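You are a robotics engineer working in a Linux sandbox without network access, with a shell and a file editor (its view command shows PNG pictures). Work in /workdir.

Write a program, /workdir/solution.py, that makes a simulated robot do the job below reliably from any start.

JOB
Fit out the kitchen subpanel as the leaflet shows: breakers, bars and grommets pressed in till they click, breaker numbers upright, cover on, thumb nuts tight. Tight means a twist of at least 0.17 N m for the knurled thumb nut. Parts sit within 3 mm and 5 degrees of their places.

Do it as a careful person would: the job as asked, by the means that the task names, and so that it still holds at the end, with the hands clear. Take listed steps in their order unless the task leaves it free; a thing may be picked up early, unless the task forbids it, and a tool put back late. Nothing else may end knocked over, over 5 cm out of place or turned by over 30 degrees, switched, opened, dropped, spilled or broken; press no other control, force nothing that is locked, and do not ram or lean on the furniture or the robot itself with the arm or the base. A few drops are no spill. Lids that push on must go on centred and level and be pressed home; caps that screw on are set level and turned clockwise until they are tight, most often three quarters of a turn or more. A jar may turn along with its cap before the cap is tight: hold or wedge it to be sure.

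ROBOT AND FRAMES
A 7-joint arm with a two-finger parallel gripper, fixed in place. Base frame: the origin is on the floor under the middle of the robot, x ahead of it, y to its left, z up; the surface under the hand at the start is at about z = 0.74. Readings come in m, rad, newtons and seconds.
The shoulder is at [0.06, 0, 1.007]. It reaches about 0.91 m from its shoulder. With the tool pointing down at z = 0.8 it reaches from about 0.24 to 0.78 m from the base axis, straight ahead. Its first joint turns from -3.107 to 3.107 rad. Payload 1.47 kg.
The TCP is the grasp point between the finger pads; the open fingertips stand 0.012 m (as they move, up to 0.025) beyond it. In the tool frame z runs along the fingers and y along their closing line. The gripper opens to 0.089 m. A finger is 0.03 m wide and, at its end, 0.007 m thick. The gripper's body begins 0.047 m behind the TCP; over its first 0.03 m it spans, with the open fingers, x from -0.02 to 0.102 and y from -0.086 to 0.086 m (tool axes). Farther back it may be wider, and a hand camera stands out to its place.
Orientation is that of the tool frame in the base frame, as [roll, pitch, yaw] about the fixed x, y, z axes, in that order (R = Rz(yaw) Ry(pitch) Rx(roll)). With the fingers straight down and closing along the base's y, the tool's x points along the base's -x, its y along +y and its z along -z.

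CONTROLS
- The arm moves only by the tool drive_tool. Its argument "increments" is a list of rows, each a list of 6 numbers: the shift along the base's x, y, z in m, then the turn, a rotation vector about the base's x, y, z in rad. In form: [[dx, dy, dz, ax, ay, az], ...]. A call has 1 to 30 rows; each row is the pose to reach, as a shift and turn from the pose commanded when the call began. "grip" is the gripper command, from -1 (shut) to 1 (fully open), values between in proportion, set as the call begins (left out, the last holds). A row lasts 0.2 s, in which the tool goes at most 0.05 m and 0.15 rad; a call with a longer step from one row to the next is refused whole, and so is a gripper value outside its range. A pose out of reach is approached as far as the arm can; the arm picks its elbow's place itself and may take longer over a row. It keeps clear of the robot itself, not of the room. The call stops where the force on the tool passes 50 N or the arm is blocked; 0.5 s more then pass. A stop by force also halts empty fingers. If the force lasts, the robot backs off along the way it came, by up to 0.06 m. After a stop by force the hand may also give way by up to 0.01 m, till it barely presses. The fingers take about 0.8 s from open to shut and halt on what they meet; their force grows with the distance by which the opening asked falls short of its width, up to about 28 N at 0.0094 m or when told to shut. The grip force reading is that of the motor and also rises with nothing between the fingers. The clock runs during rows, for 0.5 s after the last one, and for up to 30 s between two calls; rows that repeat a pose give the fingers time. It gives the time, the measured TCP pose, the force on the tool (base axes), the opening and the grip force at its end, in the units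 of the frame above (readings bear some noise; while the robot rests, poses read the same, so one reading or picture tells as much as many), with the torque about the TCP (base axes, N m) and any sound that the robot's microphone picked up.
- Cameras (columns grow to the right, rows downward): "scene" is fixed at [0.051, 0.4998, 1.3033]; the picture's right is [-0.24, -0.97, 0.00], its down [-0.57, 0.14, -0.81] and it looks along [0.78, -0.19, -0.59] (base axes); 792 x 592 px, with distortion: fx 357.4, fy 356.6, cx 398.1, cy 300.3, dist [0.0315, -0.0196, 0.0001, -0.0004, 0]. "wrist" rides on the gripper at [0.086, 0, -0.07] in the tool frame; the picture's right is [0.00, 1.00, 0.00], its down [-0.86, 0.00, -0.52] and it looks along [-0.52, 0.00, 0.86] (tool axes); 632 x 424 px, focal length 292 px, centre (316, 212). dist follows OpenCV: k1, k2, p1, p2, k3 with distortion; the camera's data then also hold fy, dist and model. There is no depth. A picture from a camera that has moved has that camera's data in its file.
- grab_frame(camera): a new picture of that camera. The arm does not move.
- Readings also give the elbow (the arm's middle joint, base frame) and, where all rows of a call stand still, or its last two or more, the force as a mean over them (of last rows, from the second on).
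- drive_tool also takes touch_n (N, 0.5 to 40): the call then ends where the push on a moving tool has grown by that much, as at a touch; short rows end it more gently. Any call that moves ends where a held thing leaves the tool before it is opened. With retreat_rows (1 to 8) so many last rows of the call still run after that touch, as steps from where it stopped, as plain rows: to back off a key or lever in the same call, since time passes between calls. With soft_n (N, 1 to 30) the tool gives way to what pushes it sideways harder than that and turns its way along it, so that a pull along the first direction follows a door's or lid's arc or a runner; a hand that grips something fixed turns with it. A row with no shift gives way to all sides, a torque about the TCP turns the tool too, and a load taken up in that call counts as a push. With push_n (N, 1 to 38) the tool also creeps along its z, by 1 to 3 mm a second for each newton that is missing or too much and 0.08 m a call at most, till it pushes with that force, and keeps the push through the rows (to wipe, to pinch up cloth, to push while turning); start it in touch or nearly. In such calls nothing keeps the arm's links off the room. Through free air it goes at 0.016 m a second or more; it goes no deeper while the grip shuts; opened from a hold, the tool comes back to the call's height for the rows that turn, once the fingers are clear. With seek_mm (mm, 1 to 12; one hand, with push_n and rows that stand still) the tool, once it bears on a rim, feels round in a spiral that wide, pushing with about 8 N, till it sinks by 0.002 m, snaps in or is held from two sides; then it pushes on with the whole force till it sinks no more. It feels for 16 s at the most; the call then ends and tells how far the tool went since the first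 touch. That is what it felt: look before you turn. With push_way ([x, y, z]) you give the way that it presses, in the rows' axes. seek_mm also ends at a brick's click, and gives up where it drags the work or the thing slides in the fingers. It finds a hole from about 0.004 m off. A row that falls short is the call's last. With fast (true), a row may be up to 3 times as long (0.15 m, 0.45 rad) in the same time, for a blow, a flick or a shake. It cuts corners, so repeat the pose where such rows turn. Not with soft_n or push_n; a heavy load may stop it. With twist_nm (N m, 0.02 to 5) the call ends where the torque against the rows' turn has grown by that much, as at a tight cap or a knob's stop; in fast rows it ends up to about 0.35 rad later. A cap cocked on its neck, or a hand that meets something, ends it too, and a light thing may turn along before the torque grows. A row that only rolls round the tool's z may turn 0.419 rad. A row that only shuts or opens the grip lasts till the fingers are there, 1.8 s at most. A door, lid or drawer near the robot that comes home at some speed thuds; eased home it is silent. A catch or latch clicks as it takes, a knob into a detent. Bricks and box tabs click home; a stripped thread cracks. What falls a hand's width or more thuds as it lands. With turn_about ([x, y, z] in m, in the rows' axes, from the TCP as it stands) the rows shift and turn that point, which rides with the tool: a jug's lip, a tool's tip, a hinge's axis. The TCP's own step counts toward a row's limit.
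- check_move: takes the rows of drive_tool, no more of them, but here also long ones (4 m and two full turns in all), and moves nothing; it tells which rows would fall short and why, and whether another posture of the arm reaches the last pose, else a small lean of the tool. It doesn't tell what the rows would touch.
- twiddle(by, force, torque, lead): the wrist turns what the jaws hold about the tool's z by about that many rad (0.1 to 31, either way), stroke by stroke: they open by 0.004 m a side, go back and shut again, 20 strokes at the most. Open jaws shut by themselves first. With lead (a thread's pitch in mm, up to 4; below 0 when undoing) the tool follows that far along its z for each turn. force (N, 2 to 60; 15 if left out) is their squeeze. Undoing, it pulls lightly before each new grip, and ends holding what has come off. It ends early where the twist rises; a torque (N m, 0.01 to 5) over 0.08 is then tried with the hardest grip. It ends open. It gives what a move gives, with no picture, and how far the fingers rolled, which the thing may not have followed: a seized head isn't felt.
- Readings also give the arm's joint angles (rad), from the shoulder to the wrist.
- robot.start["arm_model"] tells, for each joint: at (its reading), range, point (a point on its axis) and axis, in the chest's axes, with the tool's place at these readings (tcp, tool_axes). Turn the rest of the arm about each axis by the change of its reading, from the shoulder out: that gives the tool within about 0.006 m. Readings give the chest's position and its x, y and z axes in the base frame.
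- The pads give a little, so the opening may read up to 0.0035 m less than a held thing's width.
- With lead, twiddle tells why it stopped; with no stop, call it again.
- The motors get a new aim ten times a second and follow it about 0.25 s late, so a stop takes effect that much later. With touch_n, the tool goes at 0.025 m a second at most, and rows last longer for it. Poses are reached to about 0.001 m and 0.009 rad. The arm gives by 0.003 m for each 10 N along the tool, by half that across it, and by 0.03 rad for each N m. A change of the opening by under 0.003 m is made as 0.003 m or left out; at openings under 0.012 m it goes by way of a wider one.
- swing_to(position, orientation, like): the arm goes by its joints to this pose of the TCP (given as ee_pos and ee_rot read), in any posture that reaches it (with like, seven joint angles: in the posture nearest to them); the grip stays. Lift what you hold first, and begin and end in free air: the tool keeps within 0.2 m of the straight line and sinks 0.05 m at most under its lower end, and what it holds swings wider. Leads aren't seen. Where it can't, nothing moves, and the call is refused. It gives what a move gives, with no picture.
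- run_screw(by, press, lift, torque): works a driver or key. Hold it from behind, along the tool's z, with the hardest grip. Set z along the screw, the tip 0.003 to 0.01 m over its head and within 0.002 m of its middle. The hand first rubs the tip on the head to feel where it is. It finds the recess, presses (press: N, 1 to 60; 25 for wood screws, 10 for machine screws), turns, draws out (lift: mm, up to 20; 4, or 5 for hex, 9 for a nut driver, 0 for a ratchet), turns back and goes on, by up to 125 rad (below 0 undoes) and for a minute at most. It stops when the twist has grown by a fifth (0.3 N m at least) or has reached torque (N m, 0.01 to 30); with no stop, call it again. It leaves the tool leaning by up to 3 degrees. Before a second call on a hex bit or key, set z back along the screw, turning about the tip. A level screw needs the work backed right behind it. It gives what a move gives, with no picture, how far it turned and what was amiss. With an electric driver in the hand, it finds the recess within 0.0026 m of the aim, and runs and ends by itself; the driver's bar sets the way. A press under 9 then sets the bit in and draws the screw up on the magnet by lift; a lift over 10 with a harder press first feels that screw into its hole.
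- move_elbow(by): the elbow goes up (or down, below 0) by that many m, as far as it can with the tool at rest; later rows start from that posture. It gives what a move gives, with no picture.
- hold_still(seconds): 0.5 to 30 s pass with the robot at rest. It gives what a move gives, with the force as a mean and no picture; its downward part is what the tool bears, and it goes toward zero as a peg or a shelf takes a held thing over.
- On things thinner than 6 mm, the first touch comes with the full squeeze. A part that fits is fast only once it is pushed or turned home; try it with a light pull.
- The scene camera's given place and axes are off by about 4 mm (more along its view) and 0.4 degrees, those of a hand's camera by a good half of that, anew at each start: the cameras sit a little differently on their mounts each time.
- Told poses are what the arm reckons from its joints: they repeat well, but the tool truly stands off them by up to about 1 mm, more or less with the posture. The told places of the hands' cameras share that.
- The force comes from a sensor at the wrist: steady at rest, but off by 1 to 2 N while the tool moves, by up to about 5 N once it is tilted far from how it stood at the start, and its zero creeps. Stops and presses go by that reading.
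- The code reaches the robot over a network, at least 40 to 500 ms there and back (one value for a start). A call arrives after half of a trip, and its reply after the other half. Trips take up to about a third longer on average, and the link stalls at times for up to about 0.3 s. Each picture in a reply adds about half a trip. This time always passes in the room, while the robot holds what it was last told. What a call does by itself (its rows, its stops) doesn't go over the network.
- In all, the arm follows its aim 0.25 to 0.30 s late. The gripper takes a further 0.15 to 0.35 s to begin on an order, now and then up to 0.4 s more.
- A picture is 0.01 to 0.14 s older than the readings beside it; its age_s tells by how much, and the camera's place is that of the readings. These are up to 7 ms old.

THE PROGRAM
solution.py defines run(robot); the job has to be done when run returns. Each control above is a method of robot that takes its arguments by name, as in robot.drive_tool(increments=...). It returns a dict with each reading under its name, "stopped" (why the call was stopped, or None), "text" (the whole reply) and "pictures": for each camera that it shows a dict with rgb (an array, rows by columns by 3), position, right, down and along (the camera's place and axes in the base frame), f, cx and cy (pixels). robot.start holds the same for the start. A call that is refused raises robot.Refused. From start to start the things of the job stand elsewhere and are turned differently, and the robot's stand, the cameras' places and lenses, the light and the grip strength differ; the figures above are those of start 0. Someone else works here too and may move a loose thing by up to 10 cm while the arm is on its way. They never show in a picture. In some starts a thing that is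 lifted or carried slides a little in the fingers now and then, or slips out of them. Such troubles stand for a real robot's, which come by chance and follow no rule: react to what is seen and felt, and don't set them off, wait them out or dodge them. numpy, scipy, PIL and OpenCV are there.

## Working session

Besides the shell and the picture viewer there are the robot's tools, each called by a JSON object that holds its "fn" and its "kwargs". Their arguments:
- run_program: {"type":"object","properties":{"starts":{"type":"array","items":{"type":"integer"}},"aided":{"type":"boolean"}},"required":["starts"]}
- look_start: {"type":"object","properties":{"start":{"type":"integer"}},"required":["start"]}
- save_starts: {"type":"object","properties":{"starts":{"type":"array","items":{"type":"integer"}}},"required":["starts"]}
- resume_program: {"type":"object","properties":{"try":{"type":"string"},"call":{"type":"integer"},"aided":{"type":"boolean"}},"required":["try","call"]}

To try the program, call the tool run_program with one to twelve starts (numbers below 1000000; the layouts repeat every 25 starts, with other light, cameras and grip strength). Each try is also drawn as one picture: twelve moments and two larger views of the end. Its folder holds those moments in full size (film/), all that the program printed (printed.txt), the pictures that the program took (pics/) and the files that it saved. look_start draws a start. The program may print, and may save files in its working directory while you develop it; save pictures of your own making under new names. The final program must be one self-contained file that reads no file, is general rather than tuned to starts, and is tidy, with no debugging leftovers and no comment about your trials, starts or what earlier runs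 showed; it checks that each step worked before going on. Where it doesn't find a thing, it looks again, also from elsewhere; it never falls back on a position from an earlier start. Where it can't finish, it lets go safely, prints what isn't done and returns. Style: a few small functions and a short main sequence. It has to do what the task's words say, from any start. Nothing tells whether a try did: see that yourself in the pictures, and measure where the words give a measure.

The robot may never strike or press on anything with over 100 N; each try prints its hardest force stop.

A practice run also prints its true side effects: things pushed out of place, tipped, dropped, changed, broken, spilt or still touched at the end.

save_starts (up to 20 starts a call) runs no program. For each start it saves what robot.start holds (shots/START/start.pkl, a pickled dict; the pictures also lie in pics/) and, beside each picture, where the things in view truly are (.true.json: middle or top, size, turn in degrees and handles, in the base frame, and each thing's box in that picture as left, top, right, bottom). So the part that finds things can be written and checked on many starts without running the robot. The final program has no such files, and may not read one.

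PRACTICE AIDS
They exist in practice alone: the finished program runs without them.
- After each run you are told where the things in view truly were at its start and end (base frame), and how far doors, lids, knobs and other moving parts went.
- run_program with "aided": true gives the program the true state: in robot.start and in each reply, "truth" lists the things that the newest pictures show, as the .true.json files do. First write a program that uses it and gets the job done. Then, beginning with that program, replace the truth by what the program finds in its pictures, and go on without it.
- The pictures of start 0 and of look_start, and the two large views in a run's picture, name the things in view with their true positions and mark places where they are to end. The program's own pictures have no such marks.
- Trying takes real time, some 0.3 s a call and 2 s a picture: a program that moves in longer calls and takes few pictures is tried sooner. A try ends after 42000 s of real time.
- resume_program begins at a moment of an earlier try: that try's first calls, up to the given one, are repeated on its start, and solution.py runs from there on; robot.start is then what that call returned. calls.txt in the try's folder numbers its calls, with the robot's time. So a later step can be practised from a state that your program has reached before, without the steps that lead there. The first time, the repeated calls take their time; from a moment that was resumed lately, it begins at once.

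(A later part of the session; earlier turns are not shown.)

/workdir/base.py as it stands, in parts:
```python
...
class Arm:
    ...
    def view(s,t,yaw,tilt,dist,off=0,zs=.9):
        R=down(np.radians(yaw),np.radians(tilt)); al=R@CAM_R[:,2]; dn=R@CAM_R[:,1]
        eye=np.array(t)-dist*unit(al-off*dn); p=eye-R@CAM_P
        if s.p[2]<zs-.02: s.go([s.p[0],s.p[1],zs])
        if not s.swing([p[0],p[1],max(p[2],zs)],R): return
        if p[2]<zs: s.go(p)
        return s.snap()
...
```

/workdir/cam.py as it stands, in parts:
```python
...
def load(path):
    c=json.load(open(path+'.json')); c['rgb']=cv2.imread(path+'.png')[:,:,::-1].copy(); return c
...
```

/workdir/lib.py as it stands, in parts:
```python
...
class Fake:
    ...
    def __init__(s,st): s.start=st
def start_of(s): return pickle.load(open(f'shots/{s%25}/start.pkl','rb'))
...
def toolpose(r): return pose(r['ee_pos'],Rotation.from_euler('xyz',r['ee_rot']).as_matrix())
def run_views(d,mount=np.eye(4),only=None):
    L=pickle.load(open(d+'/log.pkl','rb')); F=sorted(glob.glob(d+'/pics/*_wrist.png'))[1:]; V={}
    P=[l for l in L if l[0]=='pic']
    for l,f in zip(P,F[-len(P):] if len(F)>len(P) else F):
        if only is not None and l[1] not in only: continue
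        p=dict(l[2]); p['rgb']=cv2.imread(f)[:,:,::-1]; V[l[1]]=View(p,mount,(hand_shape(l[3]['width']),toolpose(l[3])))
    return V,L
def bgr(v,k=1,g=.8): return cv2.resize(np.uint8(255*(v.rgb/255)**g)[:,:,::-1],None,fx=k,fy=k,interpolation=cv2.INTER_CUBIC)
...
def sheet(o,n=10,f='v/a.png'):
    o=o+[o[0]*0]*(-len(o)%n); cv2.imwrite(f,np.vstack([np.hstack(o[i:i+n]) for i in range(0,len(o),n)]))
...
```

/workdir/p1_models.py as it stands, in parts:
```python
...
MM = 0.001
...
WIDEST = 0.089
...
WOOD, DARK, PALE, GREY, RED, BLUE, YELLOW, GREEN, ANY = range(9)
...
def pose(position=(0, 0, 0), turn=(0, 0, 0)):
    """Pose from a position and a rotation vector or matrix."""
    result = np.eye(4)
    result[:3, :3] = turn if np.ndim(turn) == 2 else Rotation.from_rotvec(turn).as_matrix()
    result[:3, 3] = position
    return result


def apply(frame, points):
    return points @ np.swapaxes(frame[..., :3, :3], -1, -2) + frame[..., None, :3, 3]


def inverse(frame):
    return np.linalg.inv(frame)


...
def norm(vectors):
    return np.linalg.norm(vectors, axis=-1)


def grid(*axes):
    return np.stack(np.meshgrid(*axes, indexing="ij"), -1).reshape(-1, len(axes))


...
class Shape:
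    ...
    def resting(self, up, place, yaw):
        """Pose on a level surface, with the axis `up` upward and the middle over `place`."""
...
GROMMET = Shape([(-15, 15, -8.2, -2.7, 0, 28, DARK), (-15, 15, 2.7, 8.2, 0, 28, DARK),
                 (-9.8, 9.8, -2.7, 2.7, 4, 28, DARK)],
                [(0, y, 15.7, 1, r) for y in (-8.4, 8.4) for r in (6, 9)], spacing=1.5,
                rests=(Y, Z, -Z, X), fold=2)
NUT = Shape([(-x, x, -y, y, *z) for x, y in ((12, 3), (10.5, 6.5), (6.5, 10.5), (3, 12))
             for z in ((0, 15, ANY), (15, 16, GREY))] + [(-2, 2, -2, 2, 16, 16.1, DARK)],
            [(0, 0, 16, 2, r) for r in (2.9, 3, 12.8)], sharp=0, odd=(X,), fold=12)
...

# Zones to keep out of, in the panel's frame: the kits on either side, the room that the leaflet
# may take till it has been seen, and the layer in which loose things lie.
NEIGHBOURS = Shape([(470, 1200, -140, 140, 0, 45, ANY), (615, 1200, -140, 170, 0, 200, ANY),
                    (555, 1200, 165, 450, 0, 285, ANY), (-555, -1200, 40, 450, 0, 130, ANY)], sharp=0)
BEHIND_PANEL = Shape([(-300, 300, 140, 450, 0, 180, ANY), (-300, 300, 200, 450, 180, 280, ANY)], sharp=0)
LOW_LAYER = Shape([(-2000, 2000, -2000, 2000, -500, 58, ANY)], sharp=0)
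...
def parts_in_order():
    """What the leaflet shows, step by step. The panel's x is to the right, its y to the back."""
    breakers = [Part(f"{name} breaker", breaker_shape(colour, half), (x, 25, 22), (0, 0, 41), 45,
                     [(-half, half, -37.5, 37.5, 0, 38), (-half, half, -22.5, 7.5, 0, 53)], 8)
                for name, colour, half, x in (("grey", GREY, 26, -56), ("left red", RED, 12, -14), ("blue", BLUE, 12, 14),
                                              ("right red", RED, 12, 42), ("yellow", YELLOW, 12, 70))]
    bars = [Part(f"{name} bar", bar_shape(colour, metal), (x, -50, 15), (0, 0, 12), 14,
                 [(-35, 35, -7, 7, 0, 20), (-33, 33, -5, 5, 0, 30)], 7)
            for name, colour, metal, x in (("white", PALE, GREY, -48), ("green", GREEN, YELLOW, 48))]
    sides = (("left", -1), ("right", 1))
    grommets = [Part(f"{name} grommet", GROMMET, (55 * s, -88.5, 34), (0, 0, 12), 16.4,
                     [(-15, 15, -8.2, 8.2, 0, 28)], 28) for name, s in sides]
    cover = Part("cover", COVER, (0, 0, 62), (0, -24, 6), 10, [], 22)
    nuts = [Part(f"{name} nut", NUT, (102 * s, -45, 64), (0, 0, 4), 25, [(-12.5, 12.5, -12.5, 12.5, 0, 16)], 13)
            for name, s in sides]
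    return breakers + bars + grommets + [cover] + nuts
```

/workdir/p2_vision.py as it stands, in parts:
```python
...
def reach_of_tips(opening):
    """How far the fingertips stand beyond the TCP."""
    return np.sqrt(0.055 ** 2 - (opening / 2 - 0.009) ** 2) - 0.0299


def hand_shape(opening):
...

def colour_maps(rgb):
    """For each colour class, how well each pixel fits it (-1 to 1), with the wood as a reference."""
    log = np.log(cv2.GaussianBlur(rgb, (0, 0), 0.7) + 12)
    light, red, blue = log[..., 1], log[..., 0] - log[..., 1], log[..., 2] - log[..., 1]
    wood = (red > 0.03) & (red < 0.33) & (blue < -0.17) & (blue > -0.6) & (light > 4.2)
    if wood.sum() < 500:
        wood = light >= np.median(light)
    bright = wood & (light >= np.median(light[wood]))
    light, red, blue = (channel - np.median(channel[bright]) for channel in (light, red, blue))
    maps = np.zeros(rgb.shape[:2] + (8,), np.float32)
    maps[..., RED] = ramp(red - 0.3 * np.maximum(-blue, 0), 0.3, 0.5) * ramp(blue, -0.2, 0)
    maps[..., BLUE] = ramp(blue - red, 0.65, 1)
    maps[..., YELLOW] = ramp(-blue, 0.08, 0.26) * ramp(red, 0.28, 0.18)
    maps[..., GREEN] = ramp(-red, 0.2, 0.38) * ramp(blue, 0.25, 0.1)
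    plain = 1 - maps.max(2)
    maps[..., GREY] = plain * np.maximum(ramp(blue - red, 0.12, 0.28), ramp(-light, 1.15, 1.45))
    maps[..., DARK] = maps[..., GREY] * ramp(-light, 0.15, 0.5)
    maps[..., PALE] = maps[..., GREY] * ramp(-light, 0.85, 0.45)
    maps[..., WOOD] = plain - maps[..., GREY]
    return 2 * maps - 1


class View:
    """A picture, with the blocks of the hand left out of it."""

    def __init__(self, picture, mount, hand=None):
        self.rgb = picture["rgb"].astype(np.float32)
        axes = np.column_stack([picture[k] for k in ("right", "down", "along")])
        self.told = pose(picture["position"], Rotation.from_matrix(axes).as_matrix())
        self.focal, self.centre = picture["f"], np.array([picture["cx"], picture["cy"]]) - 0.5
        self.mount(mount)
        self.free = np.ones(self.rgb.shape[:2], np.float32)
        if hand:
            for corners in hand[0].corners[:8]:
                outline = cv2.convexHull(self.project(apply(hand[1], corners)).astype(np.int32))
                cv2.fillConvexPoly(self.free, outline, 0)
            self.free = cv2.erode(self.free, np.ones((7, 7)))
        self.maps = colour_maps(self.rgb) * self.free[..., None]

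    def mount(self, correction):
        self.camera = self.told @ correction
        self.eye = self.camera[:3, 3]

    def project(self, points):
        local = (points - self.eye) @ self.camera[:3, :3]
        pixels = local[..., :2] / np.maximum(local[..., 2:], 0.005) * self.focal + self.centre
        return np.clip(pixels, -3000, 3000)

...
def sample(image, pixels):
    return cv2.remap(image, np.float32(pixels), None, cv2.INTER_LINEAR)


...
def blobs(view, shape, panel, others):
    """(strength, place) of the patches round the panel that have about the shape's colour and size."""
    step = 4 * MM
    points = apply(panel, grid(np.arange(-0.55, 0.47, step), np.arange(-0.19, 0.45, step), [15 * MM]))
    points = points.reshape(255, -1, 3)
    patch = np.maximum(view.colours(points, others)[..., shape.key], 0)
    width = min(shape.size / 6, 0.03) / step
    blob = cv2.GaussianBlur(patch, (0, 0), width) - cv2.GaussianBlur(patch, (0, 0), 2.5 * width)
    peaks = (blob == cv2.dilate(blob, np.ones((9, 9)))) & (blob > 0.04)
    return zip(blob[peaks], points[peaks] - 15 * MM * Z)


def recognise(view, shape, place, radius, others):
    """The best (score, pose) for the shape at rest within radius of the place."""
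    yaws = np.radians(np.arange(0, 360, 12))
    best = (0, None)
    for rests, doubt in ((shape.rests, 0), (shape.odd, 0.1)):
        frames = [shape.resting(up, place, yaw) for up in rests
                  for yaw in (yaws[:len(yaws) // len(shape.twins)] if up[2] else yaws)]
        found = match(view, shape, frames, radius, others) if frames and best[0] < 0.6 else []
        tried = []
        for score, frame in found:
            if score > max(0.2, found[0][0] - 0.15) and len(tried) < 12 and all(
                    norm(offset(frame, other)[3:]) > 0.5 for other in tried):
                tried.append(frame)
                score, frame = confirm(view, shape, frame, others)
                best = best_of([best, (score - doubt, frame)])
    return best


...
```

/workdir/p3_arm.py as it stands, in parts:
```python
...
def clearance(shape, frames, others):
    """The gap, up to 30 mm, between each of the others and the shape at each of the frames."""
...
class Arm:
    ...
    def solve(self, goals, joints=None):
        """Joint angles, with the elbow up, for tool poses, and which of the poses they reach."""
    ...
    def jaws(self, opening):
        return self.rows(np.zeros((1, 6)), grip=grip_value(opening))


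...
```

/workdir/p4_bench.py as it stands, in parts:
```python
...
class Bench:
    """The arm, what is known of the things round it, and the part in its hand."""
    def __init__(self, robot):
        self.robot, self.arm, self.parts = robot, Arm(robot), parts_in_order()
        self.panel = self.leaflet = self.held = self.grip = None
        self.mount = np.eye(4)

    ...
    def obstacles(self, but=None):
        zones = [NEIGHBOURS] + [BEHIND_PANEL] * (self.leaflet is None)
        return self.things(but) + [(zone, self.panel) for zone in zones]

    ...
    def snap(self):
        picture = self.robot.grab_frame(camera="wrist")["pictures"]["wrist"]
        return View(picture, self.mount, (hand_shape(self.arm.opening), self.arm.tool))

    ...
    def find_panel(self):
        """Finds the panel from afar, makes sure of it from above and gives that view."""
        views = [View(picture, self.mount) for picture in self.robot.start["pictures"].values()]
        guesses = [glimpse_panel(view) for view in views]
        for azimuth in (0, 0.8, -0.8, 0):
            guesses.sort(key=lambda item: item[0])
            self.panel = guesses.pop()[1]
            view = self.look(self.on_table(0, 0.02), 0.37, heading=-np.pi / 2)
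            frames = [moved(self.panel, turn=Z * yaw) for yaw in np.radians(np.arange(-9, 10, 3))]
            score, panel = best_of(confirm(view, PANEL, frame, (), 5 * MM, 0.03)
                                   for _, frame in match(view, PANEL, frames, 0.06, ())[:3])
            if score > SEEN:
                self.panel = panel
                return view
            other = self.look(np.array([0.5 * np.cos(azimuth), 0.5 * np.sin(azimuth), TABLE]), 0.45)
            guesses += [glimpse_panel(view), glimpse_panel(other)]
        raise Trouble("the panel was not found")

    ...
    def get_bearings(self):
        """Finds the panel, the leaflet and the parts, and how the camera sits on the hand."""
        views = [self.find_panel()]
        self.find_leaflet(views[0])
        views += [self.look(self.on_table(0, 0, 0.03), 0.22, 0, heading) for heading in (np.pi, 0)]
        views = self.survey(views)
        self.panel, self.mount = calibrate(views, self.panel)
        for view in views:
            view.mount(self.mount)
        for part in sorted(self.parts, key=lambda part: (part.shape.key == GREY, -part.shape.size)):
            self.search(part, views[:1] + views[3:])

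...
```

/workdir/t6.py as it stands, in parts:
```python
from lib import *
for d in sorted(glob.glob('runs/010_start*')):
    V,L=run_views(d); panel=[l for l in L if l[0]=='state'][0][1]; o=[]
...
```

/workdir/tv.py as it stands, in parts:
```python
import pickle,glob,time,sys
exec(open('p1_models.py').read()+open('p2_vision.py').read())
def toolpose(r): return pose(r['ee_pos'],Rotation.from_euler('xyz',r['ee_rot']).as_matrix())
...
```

```bash
cd /workdir && cat > t7.py <<'E'
from lib import *
o=[]
for d in sorted(glob.glob('runs/010_start*')):
    V,L=run_views(d); _,panel,mount,leaf,frames=[l for l in L if l[0]=='state'][0]; vs=list(V.values())
    xs=np.arange(-.6,.6,.002); ys=np.arange(.4,-.26,-.002)
    P=apply(panel,grid(ys,xs,[0])[:,[1,0,2]]).reshape(len(ys),len(xs),3)
    im=np.zeros(P.shape,np.uint8); best=np.full(P.shape[:2],9.)
    for v in vs[:1]+vs[3:]:
        v.mount(mount); px=v.project(P); fr=sample(v.free,px)>.9; dd=norm(P-v.eye)
        m=fr&(dd<best); im[m]=sample(bgr(v),px)[m]; best[m]=dd[m]
    for x in(-.4,-.3,.4): cv2.line(im,(int((x+.6)/.002),0),(int((x+.6)/.002),999),(0,0,255),1)
    cv2.line(im,(0,int(.52/.002)),(999,int(.52/.002)),(0,0,255),1)
    cv2.putText(im,d[9:],(5,20),0,.6,(0,255,0),2); o.append(im)
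sheet(o,3)
E
python3 t7.py
```

```text
(no output)
```

View /workdir/v/a.png

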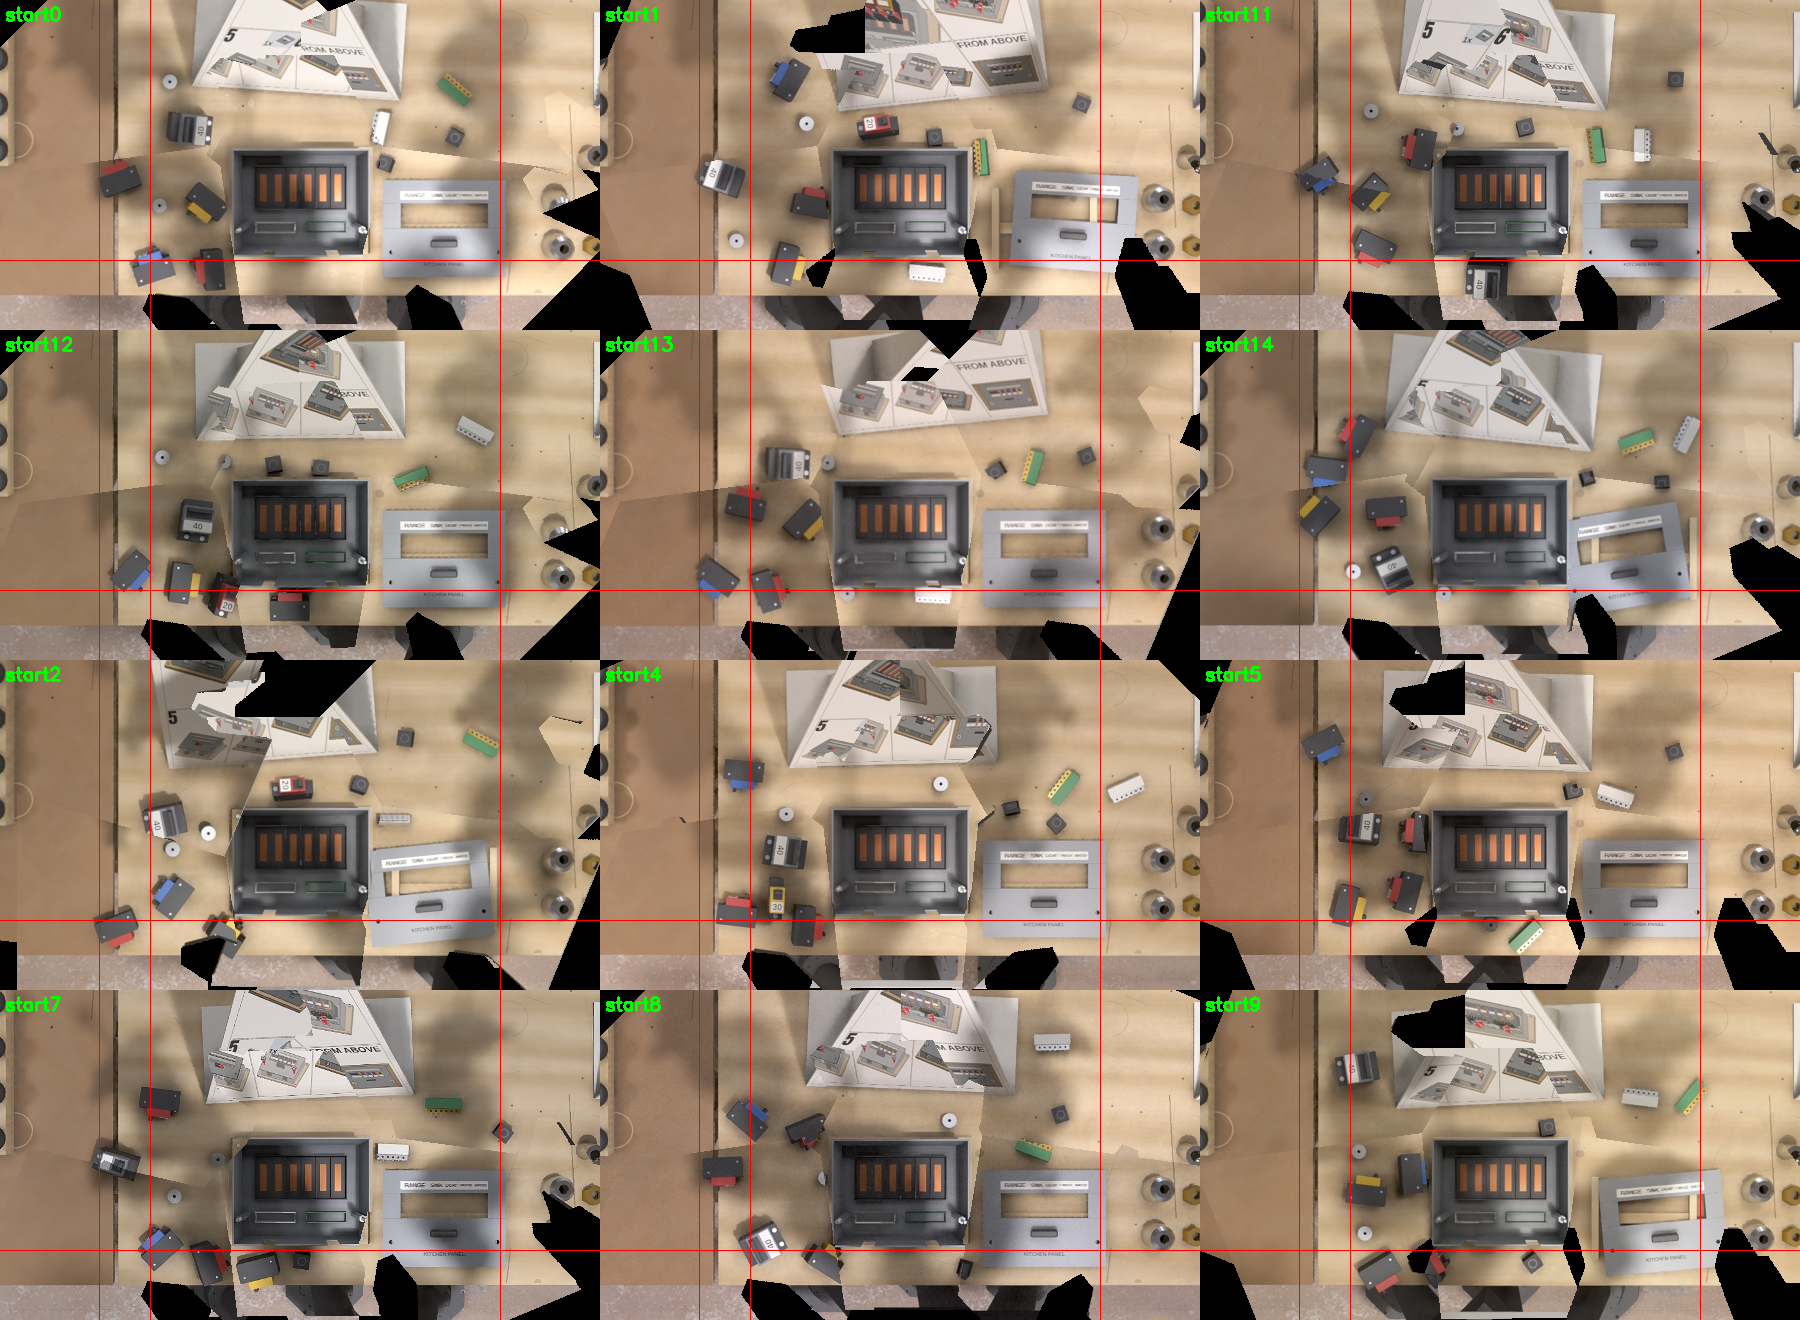

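```bash
cd /workdir && python3 - <<'E'
import re
s=open('p2_vision.py').read()
old=s[s.index('def colour_maps'):s.index('    maps = np.zeros(rgb.shape')]
new='''def tones(rgb):
    """Lightness, redness and blueness of each pixel, and of the well lit wood among them."""
    log = np.log(cv2.GaussianBlur(rgb, (0, 0), 0.7) + 12)
    light, red, blue = channels = np.array([log[..., 1], log[..., 0] - log[..., 1], log[..., 2] - log[..., 1]])
    wood = (red > 0.03) & (red < 0.33) & (blue < -0.15) & (blue > -0.6) & (light > 4.2)
    if wood.sum() < 500:
        wood = light >= np.median(light)
    return channels, np.median(channels[:, wood & (light >= np.median(light[wood]))], axis=1)


def colour_maps(rgb, tint):
    """For each colour class, how well each pixel fits it (-1 to 1), with the wood's tint as a reference."""
    channels, wood = tones(rgb)
    light, red, blue = channels - np.r_[wood[0], wood[1:] if tint is None else tint][:, None, None]
'''
s=s.replace(old,new)
s=s.replace("def __init__(self, picture, mount, hand=None):","def __init__(self, picture, mount, hand=None, tint=None):")
s=s.replace("colour_maps(self.rgb) *","colour_maps(self.rgb, tint) *")
s=s.replace("step), [15 * MM]))","step), [10 * MM]))").replace("points[peaks] - 15 * MM * Z","points[peaks] - 10 * MM * Z")
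s=s.replace("if score > max(0.2, found","if score > max(0.1, found")
open('p2_vision.py','w').write(s)
s=open('p4_bench.py').read()
s=s.replace("self.panel = self.leaflet = self.held = self.grip = None","self.panel = self.leaflet = self.tint = self.held = self.grip = None")
s=s.replace("(hand_shape(self.arm.opening), self.arm.tool))","(hand_shape(self.arm.opening), self.arm.tool), self.tint)")
s=s.replace("                self.panel = panel\n","                self.panel, self.tint = panel, tones(view.rgb)[1][1:]\n")
s=s.replace("        views = [self.find_panel()]\n","        self.arm.jaws(0)\n        views = [self.find_panel()]\n")
open('p4_bench.py','w').write(s)
s=open('p1_models.py').read()
s=s.replace("""                     [(-half, half, -37.5, 37.5, 0, 38), (-half, half, -22.5, 7.5, 0, 53)], 8)""",
"""                     [(-half, half, -37.5, 37.5, 0, 38), (-half, half, -22.5, 7.5, 0, 53.2),
                      (-half, half, -22.5, 22.5, 38, 53)], 8)""")
s=s.replace("""# Zones to keep out of, in the panel's frame: the kits on either side, the room that the leaflet
# may take till it has been seen, and the layer in which loose things lie.""","""# Zones to keep out of, in the panel's frame: the kits on either side and the cover's rails, the room
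# that the leaflet may take till it has been seen, and the layer in which loose things lie.""")
s=s.replace("(-555, -1200, 40, 450, 0, 130, ANY)], sharp=0)","(-555, -1200, 40, 450, 0, 130, ANY),\n                    (182, 398, -140, 30, 0, 12, ANY)], sharp=0)")
open('p1_models.py','w').write(s)
s=open('lib.py').read()
s=s.replace("V[l[1]]=View(p,mount,(hand_shape(l[3]['width']),toolpose(l[3])))","V[l[1]]=View(p,mount,(hand_shape(l[3]['width']),toolpose(l[3])),tint)")
s=s.replace("    for l,f in zip(P,F[-len(P):] if len(F)>len(P) else F):","    tint=tones(np.float32(cv2.imread(F[0])[:,:,::-1]))[1][1:]\n    for l,f in zip(P,F[-len(P):] if len(F)>len(P) else F):")
open('lib.py','w').write(s)
E
(python3 ts.py runs/010_start{0,1,2,4,5,7} & sleep 1; python3 ts.py runs/010_start{8,9,11,12,13,14}; wait)
```

```text
0 19s 0.7406 grbre:0.67/1 lebre:0.73/1 blbre:0.62/0 ribre:0.64/1 yebre:0.66/1 whbar:0.71/2 grbar:0.68/2 legro:0.69/1 rigro:0.64/1 cocov:0.73/1 lenut:0.69/2 rinut:0.65/1 
1 20s 0.7407 grbre:0.68/2 lebre:0.70/1 blbre:0.66/2 ribre:0.56/1 yebre:0.61/1 whbar:0.69/2 grbar:0.66/1 legro:0.71/2 rigro:0.68/3 cocov:0.72/1 lenut:0.72/2 rinut:0.71/2 
2 27s 0.7415 grbre:0.64/2 lebre:0.68/1 blbre:0.64/1 ribre:0.57/2 yebre:0.46/MISS whbar:0.33/MISS grbar:0.67/2 legro:0.68/2 rigro:0.67/2 cocov:0.75/1 lenut:0.69/2 rinut:0.68/2 
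4 12s 0.7401 grbre:0.67/1 lebre:0.71/1 blbre:0.67/0 ribre:0.70/0 yebre:0.54/0 whbar:0.73/1 grbar:0.73/0 legro:0.67/0 rigro:0.68/1 cocov:0.76/1 lenut:0.71/0 rinut:0.69/1 
5 11s 0.7399 grbre:0.68/1 lebre:0.67/0 blbre:0.76/1 ribre:0.71/1 yebre:0.68/1 whbar:0.70/1 grbar:0.54/1 legro:0.73/0 rigro:0.68/0 cocov:0.74/0 lenut:0.77/1 rinut:0.74/1 
7 9s 0.7404 grbre:0.70/1 lebre:0.72/1 blbre:0.71/0 ribre:0.73/2 yebre:0.76/1 whbar:0.77/1 grbar:0.66/1 legro:0.79/1 rigro:0.74/1 cocov:0.76/1 lenut:0.71/1 rinut:0.75/1 
8 9s 0.7407 grbre:0.70/1 lebre:0.67/1 blbre:0.71/1 ribre:0.69/1 yebre:0.74/1 whbar:0.79/1 grbar:0.70/1 legro:0.71/1 rigro:0.72/1 cocov:0.77/2 lenut:0.77/1 rinut:0.69/1 
9 15s 0.7393 grbre:0.71/2 lebre:0.48/MISS blbre:0.74/2 ribre:0.48/MISS yebre:0.72/2 whbar:0.80/1 grbar:0.70/1 legro:0.70/2 rigro:0.68/2 cocov:0.73/1 lenut:0.70/2 rinut:0.72/2 
11 13s 0.7405 grbre:0.72/1 lebre:0.71/1 blbre:0.73/1 ribre:0.70/2 yebre:0.67/1 whbar:0.79/1 grbar:0.72/1 legro:0.71/1 rigro:0.69/1 cocov:0.76/1 lenut:0.68/1 rinut:0.73/1 (array([3., 2.]), 0)
12 17s 0.7397 grbre:0.71/1 lebre:0.69/2 blbre:0.74/1 ribre:0.57/1 yebre:0.68/0 whbar:0.73/2 grbar:0.68/1 legro:0.70/0 rigro:0.66/0 cocov:0.78/1 lenut:0.77/1 rinut:0.76/0 
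13 35s 0.7404 grbre:0.66/1 lebre:0.68/2 blbre:0.68/1 ribre:0.66/1 yebre:0.68/1 whbar:0.64/2 grbar:0.61/1 legro:0.64/1 rigro:0.61/3 cocov:0.74/1 lenut:0.66/2 rinut:0.62/0 
14 15s 0.7405 grbre:0.66/1 lebre:0.68/1 blbre:0.70/1 ribre:0.69/2 yebre:0.73/0 whbar:0.77/2 grbar:0.70/1 legro:0.73/2 rigro:0.66/1 cocov:0.71/2 lenut:0.63/1 rinut:0.60/1 
```

```bash
cd /workdir && cat > p5_plan.py <<'E'


# ---------------------------------------------------------------- choosing grips and places

HOVER, SLACK = 0.08, 13 * MM
LEANS = np.radians([0, 15, -15, 30, -30, 42, -42])
TURNING_LEANS = np.radians([27, 35, 45, 55, 63])


@dataclass
class Move:
    """A grip (the tool's pose in the part's frame), and the joint angles over it and over the goal."""
    grip: np.ndarray
    width: float
    cost: float
    start: np.ndarray
    goal: np.ndarray = None
    end: np.ndarray = None
    final: bool = False


def upward(frame):
    """The frame's axis that points up."""
    k = np.abs(frame[2, :3]).argmax()
    return np.eye(3)[k] * np.sign(frame[2, k])


def grip_poses(shape, tips, closing, back, width):
    """The tool's poses, with its camera on either side, when `back` points from the tips to the wrist."""
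    return [twin @ pose(tips + back * reach_of_tips(width), np.column_stack([np.cross(back, y), y, -back]))
            for y in (closing, -closing) for twin in (shape.twins[:6] if shape is NUT else [np.eye(4)])]


def grips_for(part, up, target):
    """(width, grips, cost) for taking the part from one axis up to another, or the same one."""
    turning = up @ target == 0
    for rank, block in enumerate(part.handles):
        for closing, width in zip(np.eye(3), block[1] - block[0]):
            if closing @ up or closing @ target or width > 0.078:
                continue
            grips = []
            for lean in TURNING_LEANS if turning else LEANS:
                back = np.cos(lean) * up + np.sin(lean) * (target if turning else np.cross(closing, up))
                tips = block.mean(0) - 10 * MM * back
                for floor in (up, target):
                    lowest = tips @ floor - 15 * MM * abs(np.cross(closing, back) @ floor)
                    tips = tips + floor * max(0, (block @ floor).min() + 2.5 * MM - lowest)
                grips += grip_poses(part.shape, tips, closing, back, width)
            grips = np.array(grips)
            grips = grips[clearance(hand_shape(width + MM), grips, [(part.shape, np.eye(4))])[0] > 0.4 * MM]
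            if len(grips):
                yield width, grips, 0.3 * rank


def next_up(up):
    """The axis to turn upward next, on the way to standing upright."""
    return Y if up[2] < 0 else Z


def onward_grips(part, up):
    """The grips that fit an upright part, or turn any other one."""
    if up[2] > 0:
        return [(part.width, np.array(grip_poses(part.shape, part.tips, Y, Z, part.width)), 0)]
    return list(grips_for(part, up, next_up(up)))


def rate(bench, tools, width, others, margin):
    """For tool poses: their cost (infinite if out of reach or not clear) and the joint angles over them."""
    hand = hand_shape(min(width + SLACK, WIDEST))
    raised = pose(HOVER * Z) @ tools
    gaps = np.min([clearance(shape, pose(height * Z) @ tools, others).min(0) for shape, height in
                   ((hand_shape(width), 0), (hand, 0), (hand, 0.02), (hand, 0.045), (hand, HOVER))], 0)
    body = apply(tools, hand.corners[8:].reshape(-1, 3))[..., 2].min(1) - bench.panel[2, 3]
    costs, joints = np.full(len(tools), np.inf), np.zeros((len(tools), 7))
    free = np.flatnonzero((gaps > margin) & (body > 8 * MM))
    if len(free):
        low, reached = bench.arm.solve(tools[free])
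        joints[free], also = bench.arm.solve(raised[free], low)
        good = reached & also & (np.abs(joints[free] - low).max(1) < 0.6)
        good &= bench.arm.gaps(low, [], others + [(LOW_LAYER, bench.panel)]).min(0) > 10 * MM
        strain = np.maximum(0.35 - np.minimum(low - bench.arm.limits[:, 0], bench.arm.limits[:, 1] - low), 0).sum(1)
        strain += 3 * np.maximum(0.7 - low[:, 3], 0) + 0.4 * np.abs(low[:, 4])
        cost = strain + 1.5 * (1 + tools[free, 2, 2]) + 0.012 / (gaps[free] + MM) + 0.01 / body[free]
        costs[free] = np.where(good, cost, np.inf)
    return costs, joints


def pickings(bench, grips, frame, others, margin):
    """The ways to take the part at the frame by one of the grips, the best first."""
    moves = []
    for width, poses, extra in grips:
        costs, joints = rate(bench, frame @ poses, width, others, margin)
        moves += [Move(grip, width, cost + extra, start)
                  for grip, cost, start in zip(poses, costs, joints) if cost < np.inf]
    return sorted(moves, key=lambda move: move.cost)


def free_spots(bench, others):
    """A few places on the bench that are roomy and within easy reach."""
    xs = np.r_[np.arange(-0.5, -0.41, 0.02), np.arange(-0.32, 0.43, 0.02)]
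    places = apply(bench.panel, grid(xs, np.arange(-0.13, 0.25, 0.02), [0]))
    room = np.full(len(places), 0.1)
    for shape, frame in others:
        apart = np.abs(apply(inverse(frame), places + 10 * MM * Z)[:, None] - shape.centres) - shape.halves
        room = np.minimum(room, norm(np.maximum(apart, 0)).min(1))
    distance = norm((places - bench.arm.points[0])[:, :2])
    merit, spots = room - 0.3 * np.maximum(np.abs(distance - 0.5) - 0.08, 0), []
    for _ in range(6):
        spots.append(places[merit.argmax()])
        merit[norm(places - spots[-1]) < 0.06] = -1
    return spots


def find_spot(bench, part, move, up, margin):
    """Gives the move a goal on the bench, with that axis up, from which the part can be taken on."""
    others = bench.obstacles(part)
    goals = np.array([part.shape.resting(up, place, yaw) for place in free_spots(bench, others)
                      for yaw in np.arange(12) * np.pi / 6])
    costs, joints = rate(bench, goals @ move.grip, move.width, others, margin)
    costs[clearance(part.shape, goals, others).min(0) < 2 * margin] = np.inf
    costs += 0.25 * np.abs(joints - move.start).max(1)
    best = np.argsort(costs)[:min(16, np.isfinite(costs).sum())]
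    onward = np.full(len(best), np.inf)
    for width, grips, extra in onward_grips(part, up) if len(best) else ():
        later = rate(bench, (goals[best, None] @ grips).reshape(-1, 4, 4), width, others, margin)[0]
        onward = np.minimum(onward, later.reshape(len(best), -1).min(1) + extra)
    if np.isfinite(onward).any():
        k = best[np.argmin(costs[best] + onward)]
        move.goal, move.end = goals[k], joints[k]
        return move


def find_seat(bench, part, move):
    """Gives the move its goal in the panel."""
    goals = bench.panel @ part.seat @ part.shape.twins
    tools = goals @ move.grip
    joints, good = bench.arm.solve(pose(HOVER * Z) @ tools)
    costs = np.abs(joints[:, 6]) + 0.1 * np.abs(joints - move.start).max(1) + 99 * ~good
    if good.any():
        move.goal, move.end, move.final = goals[costs.argmin()], joints[costs.argmin()], True
        return move


def plan(bench, part):
    """The next move: into the panel, or upright, or else to where one of those can be done."""
    up, others = upward(part.frame), bench.obstacles(part)
    for margin in (6 * MM, 3 * MM, 1 * MM):
        for move in pickings(bench, onward_grips(part, up), part.frame, others, margin)[:4]:
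            if find_seat(bench, part, move) if up[2] > 0 else find_spot(bench, part, move, next_up(up), 8 * MM):
                return move
        for move in pickings(bench, grips_for(part, up, up), part.frame, others, margin)[:4]:
            if find_spot(bench, part, move, up, 8 * MM):
                return move
E
python3 - <<'E'
import pickle
E
python3 ts.py runs/010_start{0,1} >/dev/null
cat > tp.py <<'E'
from lib import *
S=pickle.load(open('v/states.pkl','rb'))
for s in map(int,sys.argv[1:]):
    panel,leaf,fr=S[s]; b=Bench(Fake(start_of(s))); b.panel,b.leaflet=panel,leaf
    for p,f in zip(b.parts,fr): p.frame=f
    o=[]; t0=time.time(); n=0
    for p in b.parts:
        if p.frame is None: continue
        txt=p.name[:2]+p.name.split()[-1][:2]+':'
        for k in range(4):
            m=plan(b,p); n+=1
            if m is None: txt+='FAIL'; p.frame=b.panel@p.seat; break
            T=p.frame@m.grip; lean=np.degrees(np.arccos(np.clip(-T[2,2],-1,1)))*np.sign(T[2,0]+1e-6)
            g=inverse(b.panel)@m.goal
            txt+=f"[{m.width*1e3:.0f} {lean:.0f} c{m.cost:.1f}"+('' if m.final else f" {g[0,3]:.2f},{g[1,3]:.2f}")+']'
            p.frame=m.goal
            if m.final: break
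        o.append(txt)
    print(s,f'{time.time()-t0:.0f}s',n,' '.join(o))
E
(python3 tp.py 0 1 2 4 5 7 & python3 tp.py 8 9 11 12 13 14; wait)
```

```text
0 4s 27 grbr:[75 15 c0.7 -0.44,-0.13][45 0 c0.5] lebr:[75 -15 c0.7 -0.46,-0.16][75 -27 c1.1 -0.44,-0.13][45 0 c0.5] blbr:[75 -27 c1.2 -0.32,-0.13][45 0 c0.5] ribr:[75 -27 c1.0 -0.42,-0.13][45 0 c0.5] yebr:[45 -27 c2.1 -0.30,-0.13][45 0 c0.5] whba:[30 15 c1.1 -0.23,0.10][70 -27 c1.0 -0.42,-0.13][14 0 c0.5] grba:[70 0 c0.6 -0.29,-0.14][70 -27 c0.9 -0.24,-0.13][14 0 c0.5] legr:[28 -0 c0.5 -0.21,-0.08][30 -27 c0.8 -0.24,-0.13][16 0 c0.5] rigr:[28 -0 c3.4 0.24,0.14][30 -27 c1.2 -0.24,-0.13][16 0 c0.5] coco:[10 0 c1.8] lenu:[25 42 c1.7 0.28,0.13][25 0 c0.5] rinu:[25 0 c0.5]
1 3s 23 grbr:[45 -0 c0.5] lebr:[53 0 c0.9 -0.29,0.00][75 -27 c1.0 -0.44,-0.07][45 0 c0.5] blbr:[53 15 c1.1 -0.47,-0.12][75 -27 c1.0 -0.50,-0.13][45 0 c0.5] ribr:[45 15 c1.4 -0.30,0.09][45 0 c0.5] yebr:[75 -27 c1.5 -0.44,-0.13][45 0 c0.5] whba:[70 -0 c1.5 -0.25,-0.02][70 -27 c1.3 -0.44,-0.13][14 0 c0.5] grba:[70 -0 c1.8 -0.27,0.03][70 -27 c1.0 -0.50,-0.13][14 0 c0.5] legr:[30 -35 c2.1 -0.44,-0.07][16 0 c0.5] rigr:FAIL coco:[10 -0 c1.9] lenu:[25 0 c0.5] rinu:[25 0 c0.5]
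2 2s 20 grbr:[75 30 c1.3 0.32,0.13][45 0 c0.5] lebr:[75 -27 c1.1 0.20,0.13][45 0 c0.5] blbr:[75 -0 c0.5 -0.24,-0.16][75 -27 c1.1 -0.24,-0.13][45 0 c0.5] ribr:[45 -0 c0.8] grba:[70 0 c0.5 0.30,0.14][70 -27 c0.8 -0.24,-0.13][14 0 c0.5] legr:[30 0 c0.9 0.35,0.22][30 -27 c1.1 0.24,0.13][16 0 c0.5] rigr:[30 -27 c1.0 -0.24,-0.13][16 0 c0.5] coco:[10 -0 c1.9] lenu:[25 0 c0.5] rinu:[25 15 c0.6 -0.24,-0.13][25 0 c0.5]
4 3s 22 grbr:[45 0 c0.5] lebr:[75 -27 c1.5 -0.48,-0.13][45 0 c0.5] blbr:[45 -27 c1.6 -0.48,-0.13][45 0 c0.5] ribr:[53 0 c0.8 -0.39,-0.11][75 -27 c1.0 -0.48,-0.13][45 0 c0.5] yebr:[45 0 c0.5] whba:FAIL grba:[30 -0 c0.8 -0.25,-0.07][70 -27 c1.0 -0.30,-0.13][14 0 c0.5] legr:[28 0 c0.6 -0.23,-0.14][30 -27 c0.8 -0.30,-0.13][16 0 c0.5] rigr:[28 30 c3.1 -0.23,-0.14][30 -27 c0.8 -0.30,-0.13][16 0 c0.5] coco:[10 0 c1.8] lenu:[25 0 c0.5] rinu:[25 0 c1.9]
5 6s 27 grbr:[45 -0 c0.5] lebr:[45 -27 c1.6 -0.44,-0.13][45 0 c0.5] blbr:[75 30 c1.0 -0.44,0.01][75 0 c0.5 -0.44,0.01][75 0 c0.5 -0.44,0.01][75 0 c0.5 -0.44,0.01] ribr:[75 -27 c1.8 -0.44,-0.13][45 0 c0.5] yebr:[75 -27 c1.4 -0.44,-0.13][45 0 c0.5] whba:[30 0 c0.8 -0.31,-0.06][70 0 c0.5 -0.31,-0.06][70 0 c0.5 -0.31,-0.06][70 0 c0.5 -0.31,-0.06] grba:[30 15 c2.5 -0.45,-0.14][70 -27 c1.3 -0.44,-0.13][14 0 c0.5] legr:[30 15 c0.7 -0.21,0.02][30 -27 c0.8 -0.44,-0.13][16 0 c0.5] rigr:[30 0 c1.4 0.28,0.16][30 -27 c1.2 -0.44,-0.13][16 0 c0.5] coco:[10 0 c1.8] lenu:[25 0 c0.5] rinu:FAIL
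7 4s 26 grbr:[52 30 c1.0 0.28,0.09][45 0 c0.5] lebr:[45 45 c2.0 0.28,0.09][45 0 c0.5] blbr:[75 0 c0.8 -0.29,-0.12][75 -27 c1.0 -0.32,-0.13][45 0 c0.5] ribr:[75 0 c0.5 -0.26,-0.15][75 -27 c1.7 -0.30,-0.13][45 0 c0.5] yebr:[45 45 c2.9 -0.24,-0.13][45 0 c0.5] whba:[30 30 c2.6 -0.25,-0.12][70 -27 c1.3 -0.42,-0.13][14 0 c0.5] grba:[70 -27 c1.4 -0.24,-0.13][14 0 c0.5] legr:[28 0 c0.6 -0.23,-0.14][30 -27 c0.8 -0.30,-0.13][16 0 c0.5] rigr:[30 -0 c1.1 -0.24,-0.14][30 -27 c1.0 -0.30,-0.13][16 0 c0.5] coco:[10 0 c1.8] lenu:[25 0 c1.0] rinu:[25 0 c0.5]
8 6s 28 grbr:[45 0 c0.5] lebr:[75 -27 c1.1 -0.32,-0.13][45 0 c0.5] blbr:[75 0 c0.7 -0.34,0.02][75 -27 c1.4 -0.28,-0.01][45 0 c0.5] ribr:[75 -0 c0.7 -0.35,-0.11][75 0 c0.5 -0.35,-0.11][75 0 c0.5 -0.35,-0.11][75 0 c0.5 -0.35,-0.11] yebr:[75 -0 c0.5 -0.28,-0.02][75 -27 c1.0 -0.24,0.13][45 0 c0.5] whba:[30 -15 c1.0 -0.27,0.06][70 -27 c1.2 -0.24,0.13][14 0 c0.5] grba:[70 -27 c1.2 -0.24,0.13][14 0 c0.5] legr:[30 -27 c0.9 -0.26,0.07][16 0 c0.5] rigr:[28 -15 c1.8 0.31,0.15][28 0 c0.5 0.31,0.15][28 0 c0.5 0.31,0.15][28 0 c0.5 0.31,0.15] coco:[10 -0 c1.9] lenu:[25 -0 c3.0] rinu:[25 42 c3.0 -0.26,0.01][25 0 c0.5]
9 3s 20 grbr:[45 15 c5.3 -0.42,0.03][45 0 c0.5] blbr:[75 0 c0.6 -0.49,-0.16][75 -27 c1.0 -0.42,-0.13][45 0 c0.5] yebr:[75 -27 c1.0 -0.42,-0.05][45 0 c0.5] whba:[30 0 c0.9 -0.22,-0.02][70 -27 c0.9 -0.42,-0.05][14 0 c0.5] grba:[70 0 c0.5 0.29,0.13][70 -27 c1.2 -0.42,-0.05][14 0 c0.5] legr:FAIL rigr:[30 15 c3.6 -0.21,-0.02][30 -27 c0.8 -0.42,-0.13][16 0 c0.5] coco:[10 -0 c1.8] lenu:[25 0 c0.5] rinu:[25 0 c0.5]
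11 9s 29 grbr:[45 -0 c0.5] lebr:[75 0 c1.0 0.40,0.11][75 0 c0.6 0.40,0.11][75 0 c0.6 0.40,0.11][75 0 c0.6 0.40,0.11] blbr:[75 30 c0.9 -0.44,0.03][75 30 c0.8 -0.44,0.03][75 30 c0.8 -0.44,0.03][75 30 c0.8 -0.44,0.03] ribr:[75 -27 c1.1 -0.18,-0.13][45 0 c0.5] yebr:[75 -0 c0.5 -0.26,0.01][75 0 c0.5 -0.26,0.01][75 0 c0.5 -0.26,0.01][75 0 c0.5 -0.26,0.01] whba:[70 -27 c1.7 -0.24,-0.13][14 0 c0.5] grba:[30 15 c1.2 -0.23,-0.12][70 -27 c1.1 -0.30,-0.13][14 0 c0.5] legr:[30 -27 c1.5 -0.24,-0.13][16 0 c0.5] rigr:[30 15 c1.6 -0.25,-0.12][30 -27 c1.2 -0.30,-0.13][16 0 c0.5] coco:[10 -0 c1.8] lenu:[25 30 c0.9 -0.24,-0.13][25 0 c0.5] rinu:[25 -0 c1.6]
12 4s 20 grbr:[45 -0 c0.5] lebr:[75 -0 c0.6 -0.26,0.00][75 0 c0.5 -0.26,0.00][75 0 c0.5 -0.26,0.00][75 0 c0.5 -0.26,0.00] blbr:[75 -27 c1.8 -0.42,-0.13][45 0 c0.5] ribr:[45 -0 c0.7] yebr:[75 -27 c2.5 -0.22,-0.13][45 0 c0.5] whba:[70 -27 c1.1 -0.22,-0.13][14 0 c0.5] grba:[70 -27 c1.6 -0.22,-0.13][14 0 c0.5] legr:FAIL rigr:FAIL coco:[10 0 c1.8] lenu:[25 15 c0.6 0.32,0.19][25 0 c0.5] rinu:[25 -0 c1.1]
13 7s 27 grbr:[52 15 c0.7 0.40,0.09][45 0 c0.5] lebr:[75 -0 c0.9 -0.34,-0.01][75 0 c0.6 -0.34,-0.01][75 0 c0.6 -0.34,-0.01][75 0 c0.6 -0.34,-0.01] blbr:[75 -27 c1.3 -0.42,-0.13][45 0 c0.5] ribr:[75 -0 c0.7 -0.34,-0.13][75 -27 c1.3 -0.20,-0.13][45 0 c0.5] yebr:[75 -0 c1.0 -0.28,-0.11][75 0 c0.5 -0.28,-0.11][75 0 c0.5 -0.28,-0.11][75 0 c0.5 -0.28,-0.11] whba:[70 -27 c2.9 -0.42,-0.13][14 0 c0.5] grba:[70 -27 c1.2 -0.42,-0.13][14 0 c0.5] legr:[30 -27 c1.2 -0.42,-0.13][16 0 c0.5] rigr:[30 -27 c1.2 -0.42,-0.13][16 0 c0.5] coco:[10 -0 c1.8] lenu:[25 -0 c2.9] rinu:[25 42 c6.6 -0.42,-0.13][25 0 c0.5]
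14 3s 23 grbr:[45 -0 c0.5] lebr:[53 42 c1.8 -0.40,-0.11][75 -27 c1.0 -0.48,-0.11][45 0 c0.5] blbr:[75 -27 c1.9 -0.48,-0.11][45 0 c0.5] ribr:[75 -27 c1.2 -0.48,-0.11][45 0 c0.5] yebr:[75 0 c0.5 -0.21,0.02][75 -27 c0.9 -0.26,0.09][45 0 c0.5] whba:[70 -27 c1.2 -0.26,0.09][14 0 c0.5] grba:[70 -27 c1.3 -0.42,-0.13][14 0 c0.5] legr:[30 -27 c0.9 -0.42,-0.13][16 0 c0.5] rigr:[30 55 c3.9 -0.22,-0.13][16 0 c0.5] coco:[10 0 c1.8] lenu:[25 42 c4.7 -0.22,-0.13][25 0 c0.5] rinu:[25 0 c0.5]
```

```bash
cd /workdir && cat > t8.py <<'E'
from lib import *
S=pickle.load(open('v/states.pkl','rb'))
np.set_printoptions(precision=0,suppress=True,linewidth=200)
for s,k in ((1,8),(4,5),(5,11),(9,7),(12,7),(12,8)):
    panel,leaf,fr=S[s]; b=Bench(Fake(start_of(s))); b.panel,b.leaflet=panel,leaf
    for p,f in zip(b.parts,fr): p.frame=f
    for p in b.parts[:k]: p.frame=b.panel@p.seat
    p=b.parts[k]; oth=b.obstacles(p); up=upward(p.frame)
    print(s,p.name,(inverse(panel)@p.frame)[:3,3]*1e3,'leaf',(inverse(panel)@leaf)[:3,3]*1e3)
    for w,G,_ in grips_for(p,up,up):
        T=p.frame@G; h=hand_shape(min(w+SLACK,WIDEST)); g=np.min([clearance(h,pose(z*Z)@T,oth) for z in (0,.02,.045,.08)],0)
        j,ok=b.arm.solve(T)
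        i=np.argsort(-g.min(0))[:7]
        print('  ',round(w*1e3),[(int(np.degrees(np.arccos(np.clip(-T[n,2,2],-1,1)))*np.sign(T[n,2,0]+1e-6)),round(g[:,n].min()*1e3),int(g[:,n].argmin()),int(ok[n]),round(float(j[n,6]),1)) for n in i])
b=Bench(Fake(start_of(0)))
for p in (b.parts[1],b.parts[5],b.parts[7]):
    up=p.shape.rests[1] if p.shape is not GROMMET else Y
    for w,G,_ in grips_for(p,up,Z):
        h=hand_shape(w+SLACK); o=[]
        for g in G:
            c=apply(g,h.corners[8:].reshape(-1,3))
            o.append((int(round(np.degrees(np.arccos(-g[:3,2]@up))*np.sign(g[:3,0]@up))),round(((c@up).min()-(p.shape.bounds@up).min())*1e3),round(c[:,2].min()*1e3)))
        print(p.name,w,o)
E
python3 t8.py
```

```text
1 right grommet [ 80. 124.   8.] leaf [ 89. 202.   0.]
   30 [(42, -13, 0, 1, 2.3), (-42, -13, 0, 1, -0.9), (14, -14, 0, 1, -2.1), (-14, -14, 0, 1, 1.1), (-30, -14, 0, 1, -1.0), (30, -14, 0, 1, 2.1), (0, -15, 0, 1, -1.7)]
   28 [(15, -2, 0, 0, 2.9), (0, -2, 0, 0, 2.9), (0, -2, 0, 1, -0.2), (14, -6, 0, 1, -0.3), (-14, -11, 6, 1, 2.8), (29, -15, 0, 1, -0.5), (30, -20, 1, 0, 2.9)]
4 white bar [442. 158.   7.] leaf [-15. 193.  -0.]
   70 [(-41, 12, 13, 0, -0.8), (41, 12, 13, 0, 2.3), (29, 11, 13, 0, 2.3), (-29, 11, 13, 0, -0.8), (14, 11, 13, 0, 2.3), (-14, 11, 13, 0, -0.8), (0, 10, 13, 0, -0.9)]
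   30 [(-14, -5, 13, 1, -2.3), (14, -5, 13, 1, 0.8), (41, -5, 13, 1, 1.6), (-41, -5, 13, 1, -1.5), (0, -6, 13, 0, -2.5), (-29, -6, 13, 1, -1.9), (29, -6, 13, 1, 1.2)]
5 right nut [ -19. -123.    0.] leaf [-27. 184.  -0.]
   25 [(41, 4, 0, 0, -0.1), (-41, 4, 0, 0, 2.9), (-41, 2, 9, 0, -0.9), (41, 2, 9, 0, 2.2), (-29, 2, 0, 0, 2.9), (29, 2, 0, 0, -0.0), (29, 2, 0, 0, 1.6)]
   25 [(41, 4, 0, 0, -0.1), (-41, 4, 0, 0, 2.9), (-41, 2, 9, 0, -0.9), (41, 2, 9, 0, 2.2), (-29, 2, 0, 0, 2.9), (29, 2, 0, 0, -0.0), (29, 2, 0, 0, 1.6)]
9 left grommet [ 77. 120.   8.] leaf [ -1. 174.   0.]
   30 [(42, -12, 0, 1, -2.4), (-42, -12, 0, 1, 0.8), (30, -13, 0, 1, -2.3), (-30, -13, 0, 1, 0.8), (41, -13, 0, 1, 2.3), (-15, -14, 0, 1, 1.0), (15, -14, 0, 1, -2.1)]
   28 [(15, -2, 0, 0, 2.9), (0, -3, 0, 0, 2.9), (-14, -7, 0, 1, 2.7), (14, -7, 0, 1, -0.4), (29, -14, 0, 1, -0.9), (41, -16, 6, 1, -0.2), (0, -20, 1, 1, -0.2)]
12 left grommet [ 41. 136.   8.] leaf [ -7. 185.  -0.]
   30 [(15, -2, 0, 1, -2.8), (0, -2, 0, 1, -2.7), (14, -5, 0, 1, 0.7), (-14, -12, 4, 1, -2.5), (0, -13, 1, 1, 0.4), (29, -14, 0, 1, 1.6), (41, -22, 4, 1, 2.4)]
   28 [(-14, -14, 0, 1, -0.9), (14, -14, 0, 1, 2.2), (-42, -14, 0, 1, 0.9), (42, -14, 0, 1, -2.2), (0, -14, 0, 1, -1.2), (0, -14, 0, 1, 2.0), (30, -14, 0, 1, -2.0)]
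12 right grommet [-54. 143.   8.] leaf [ -7. 185.  -0.]
   30 [(0, 4, 0, 0, -2.9), (15, 2, 0, 0, -2.9), (14, -1, 0, 1, 0.4), (-14, -12, 2, 1, -2.7), (29, -13, 0, 1, 1.0), (0, -21, 1, 1, 0.3), (41, -21, 2, 1, 0.3)]
   28 [(0, -10, 0, 1, 1.8), (0, -10, 0, 1, -1.3), (15, -12, 0, 1, -1.6), (-15, -12, 0, 1, 1.5), (-14, -12, 0, 1, -1.0), (14, -12, 0, 1, 2.1), (30, -18, 0, 1, -2.0)]
left red breaker 0.075 [(-27, 33, 12), (27, 56, -43), (-35, 17, 26), (35, 50, -24), (-45, -4, 41), (45, 41, -4), (-55, -24, 50), (55, 26, 17), (-63, -43, 56), (63, 12, 34)]
left red breaker 0.045 [(-27, 39, 53), (27, 61, -2), (-35, 22, 68), (35, 55, 17), (-45, 1, 84), (45, 46, 39), (-55, -21, 93), (55, 30, 60), (-63, -40, 99), (63, 15, 77)]
white bar 0.07 [(27, 57, -42), (-27, 34, 12), (35, 51, -23), (-35, 18, 27), (45, 42, -3), (-45, -3, 42), (55, 27, 18), (-55, -23, 51), (63, 12, 34), (-63, -42, 57)]
left grommet 0.03 [(27, 62, -39), (-27, 40, 15), (35, 56, -20), (-35, 23, 30), (45, 47, 2), (-45, 2, 47), (55, 30, 23), (-55, -20, 56), (63, 15, 40), (-63, -39, 62)]
```

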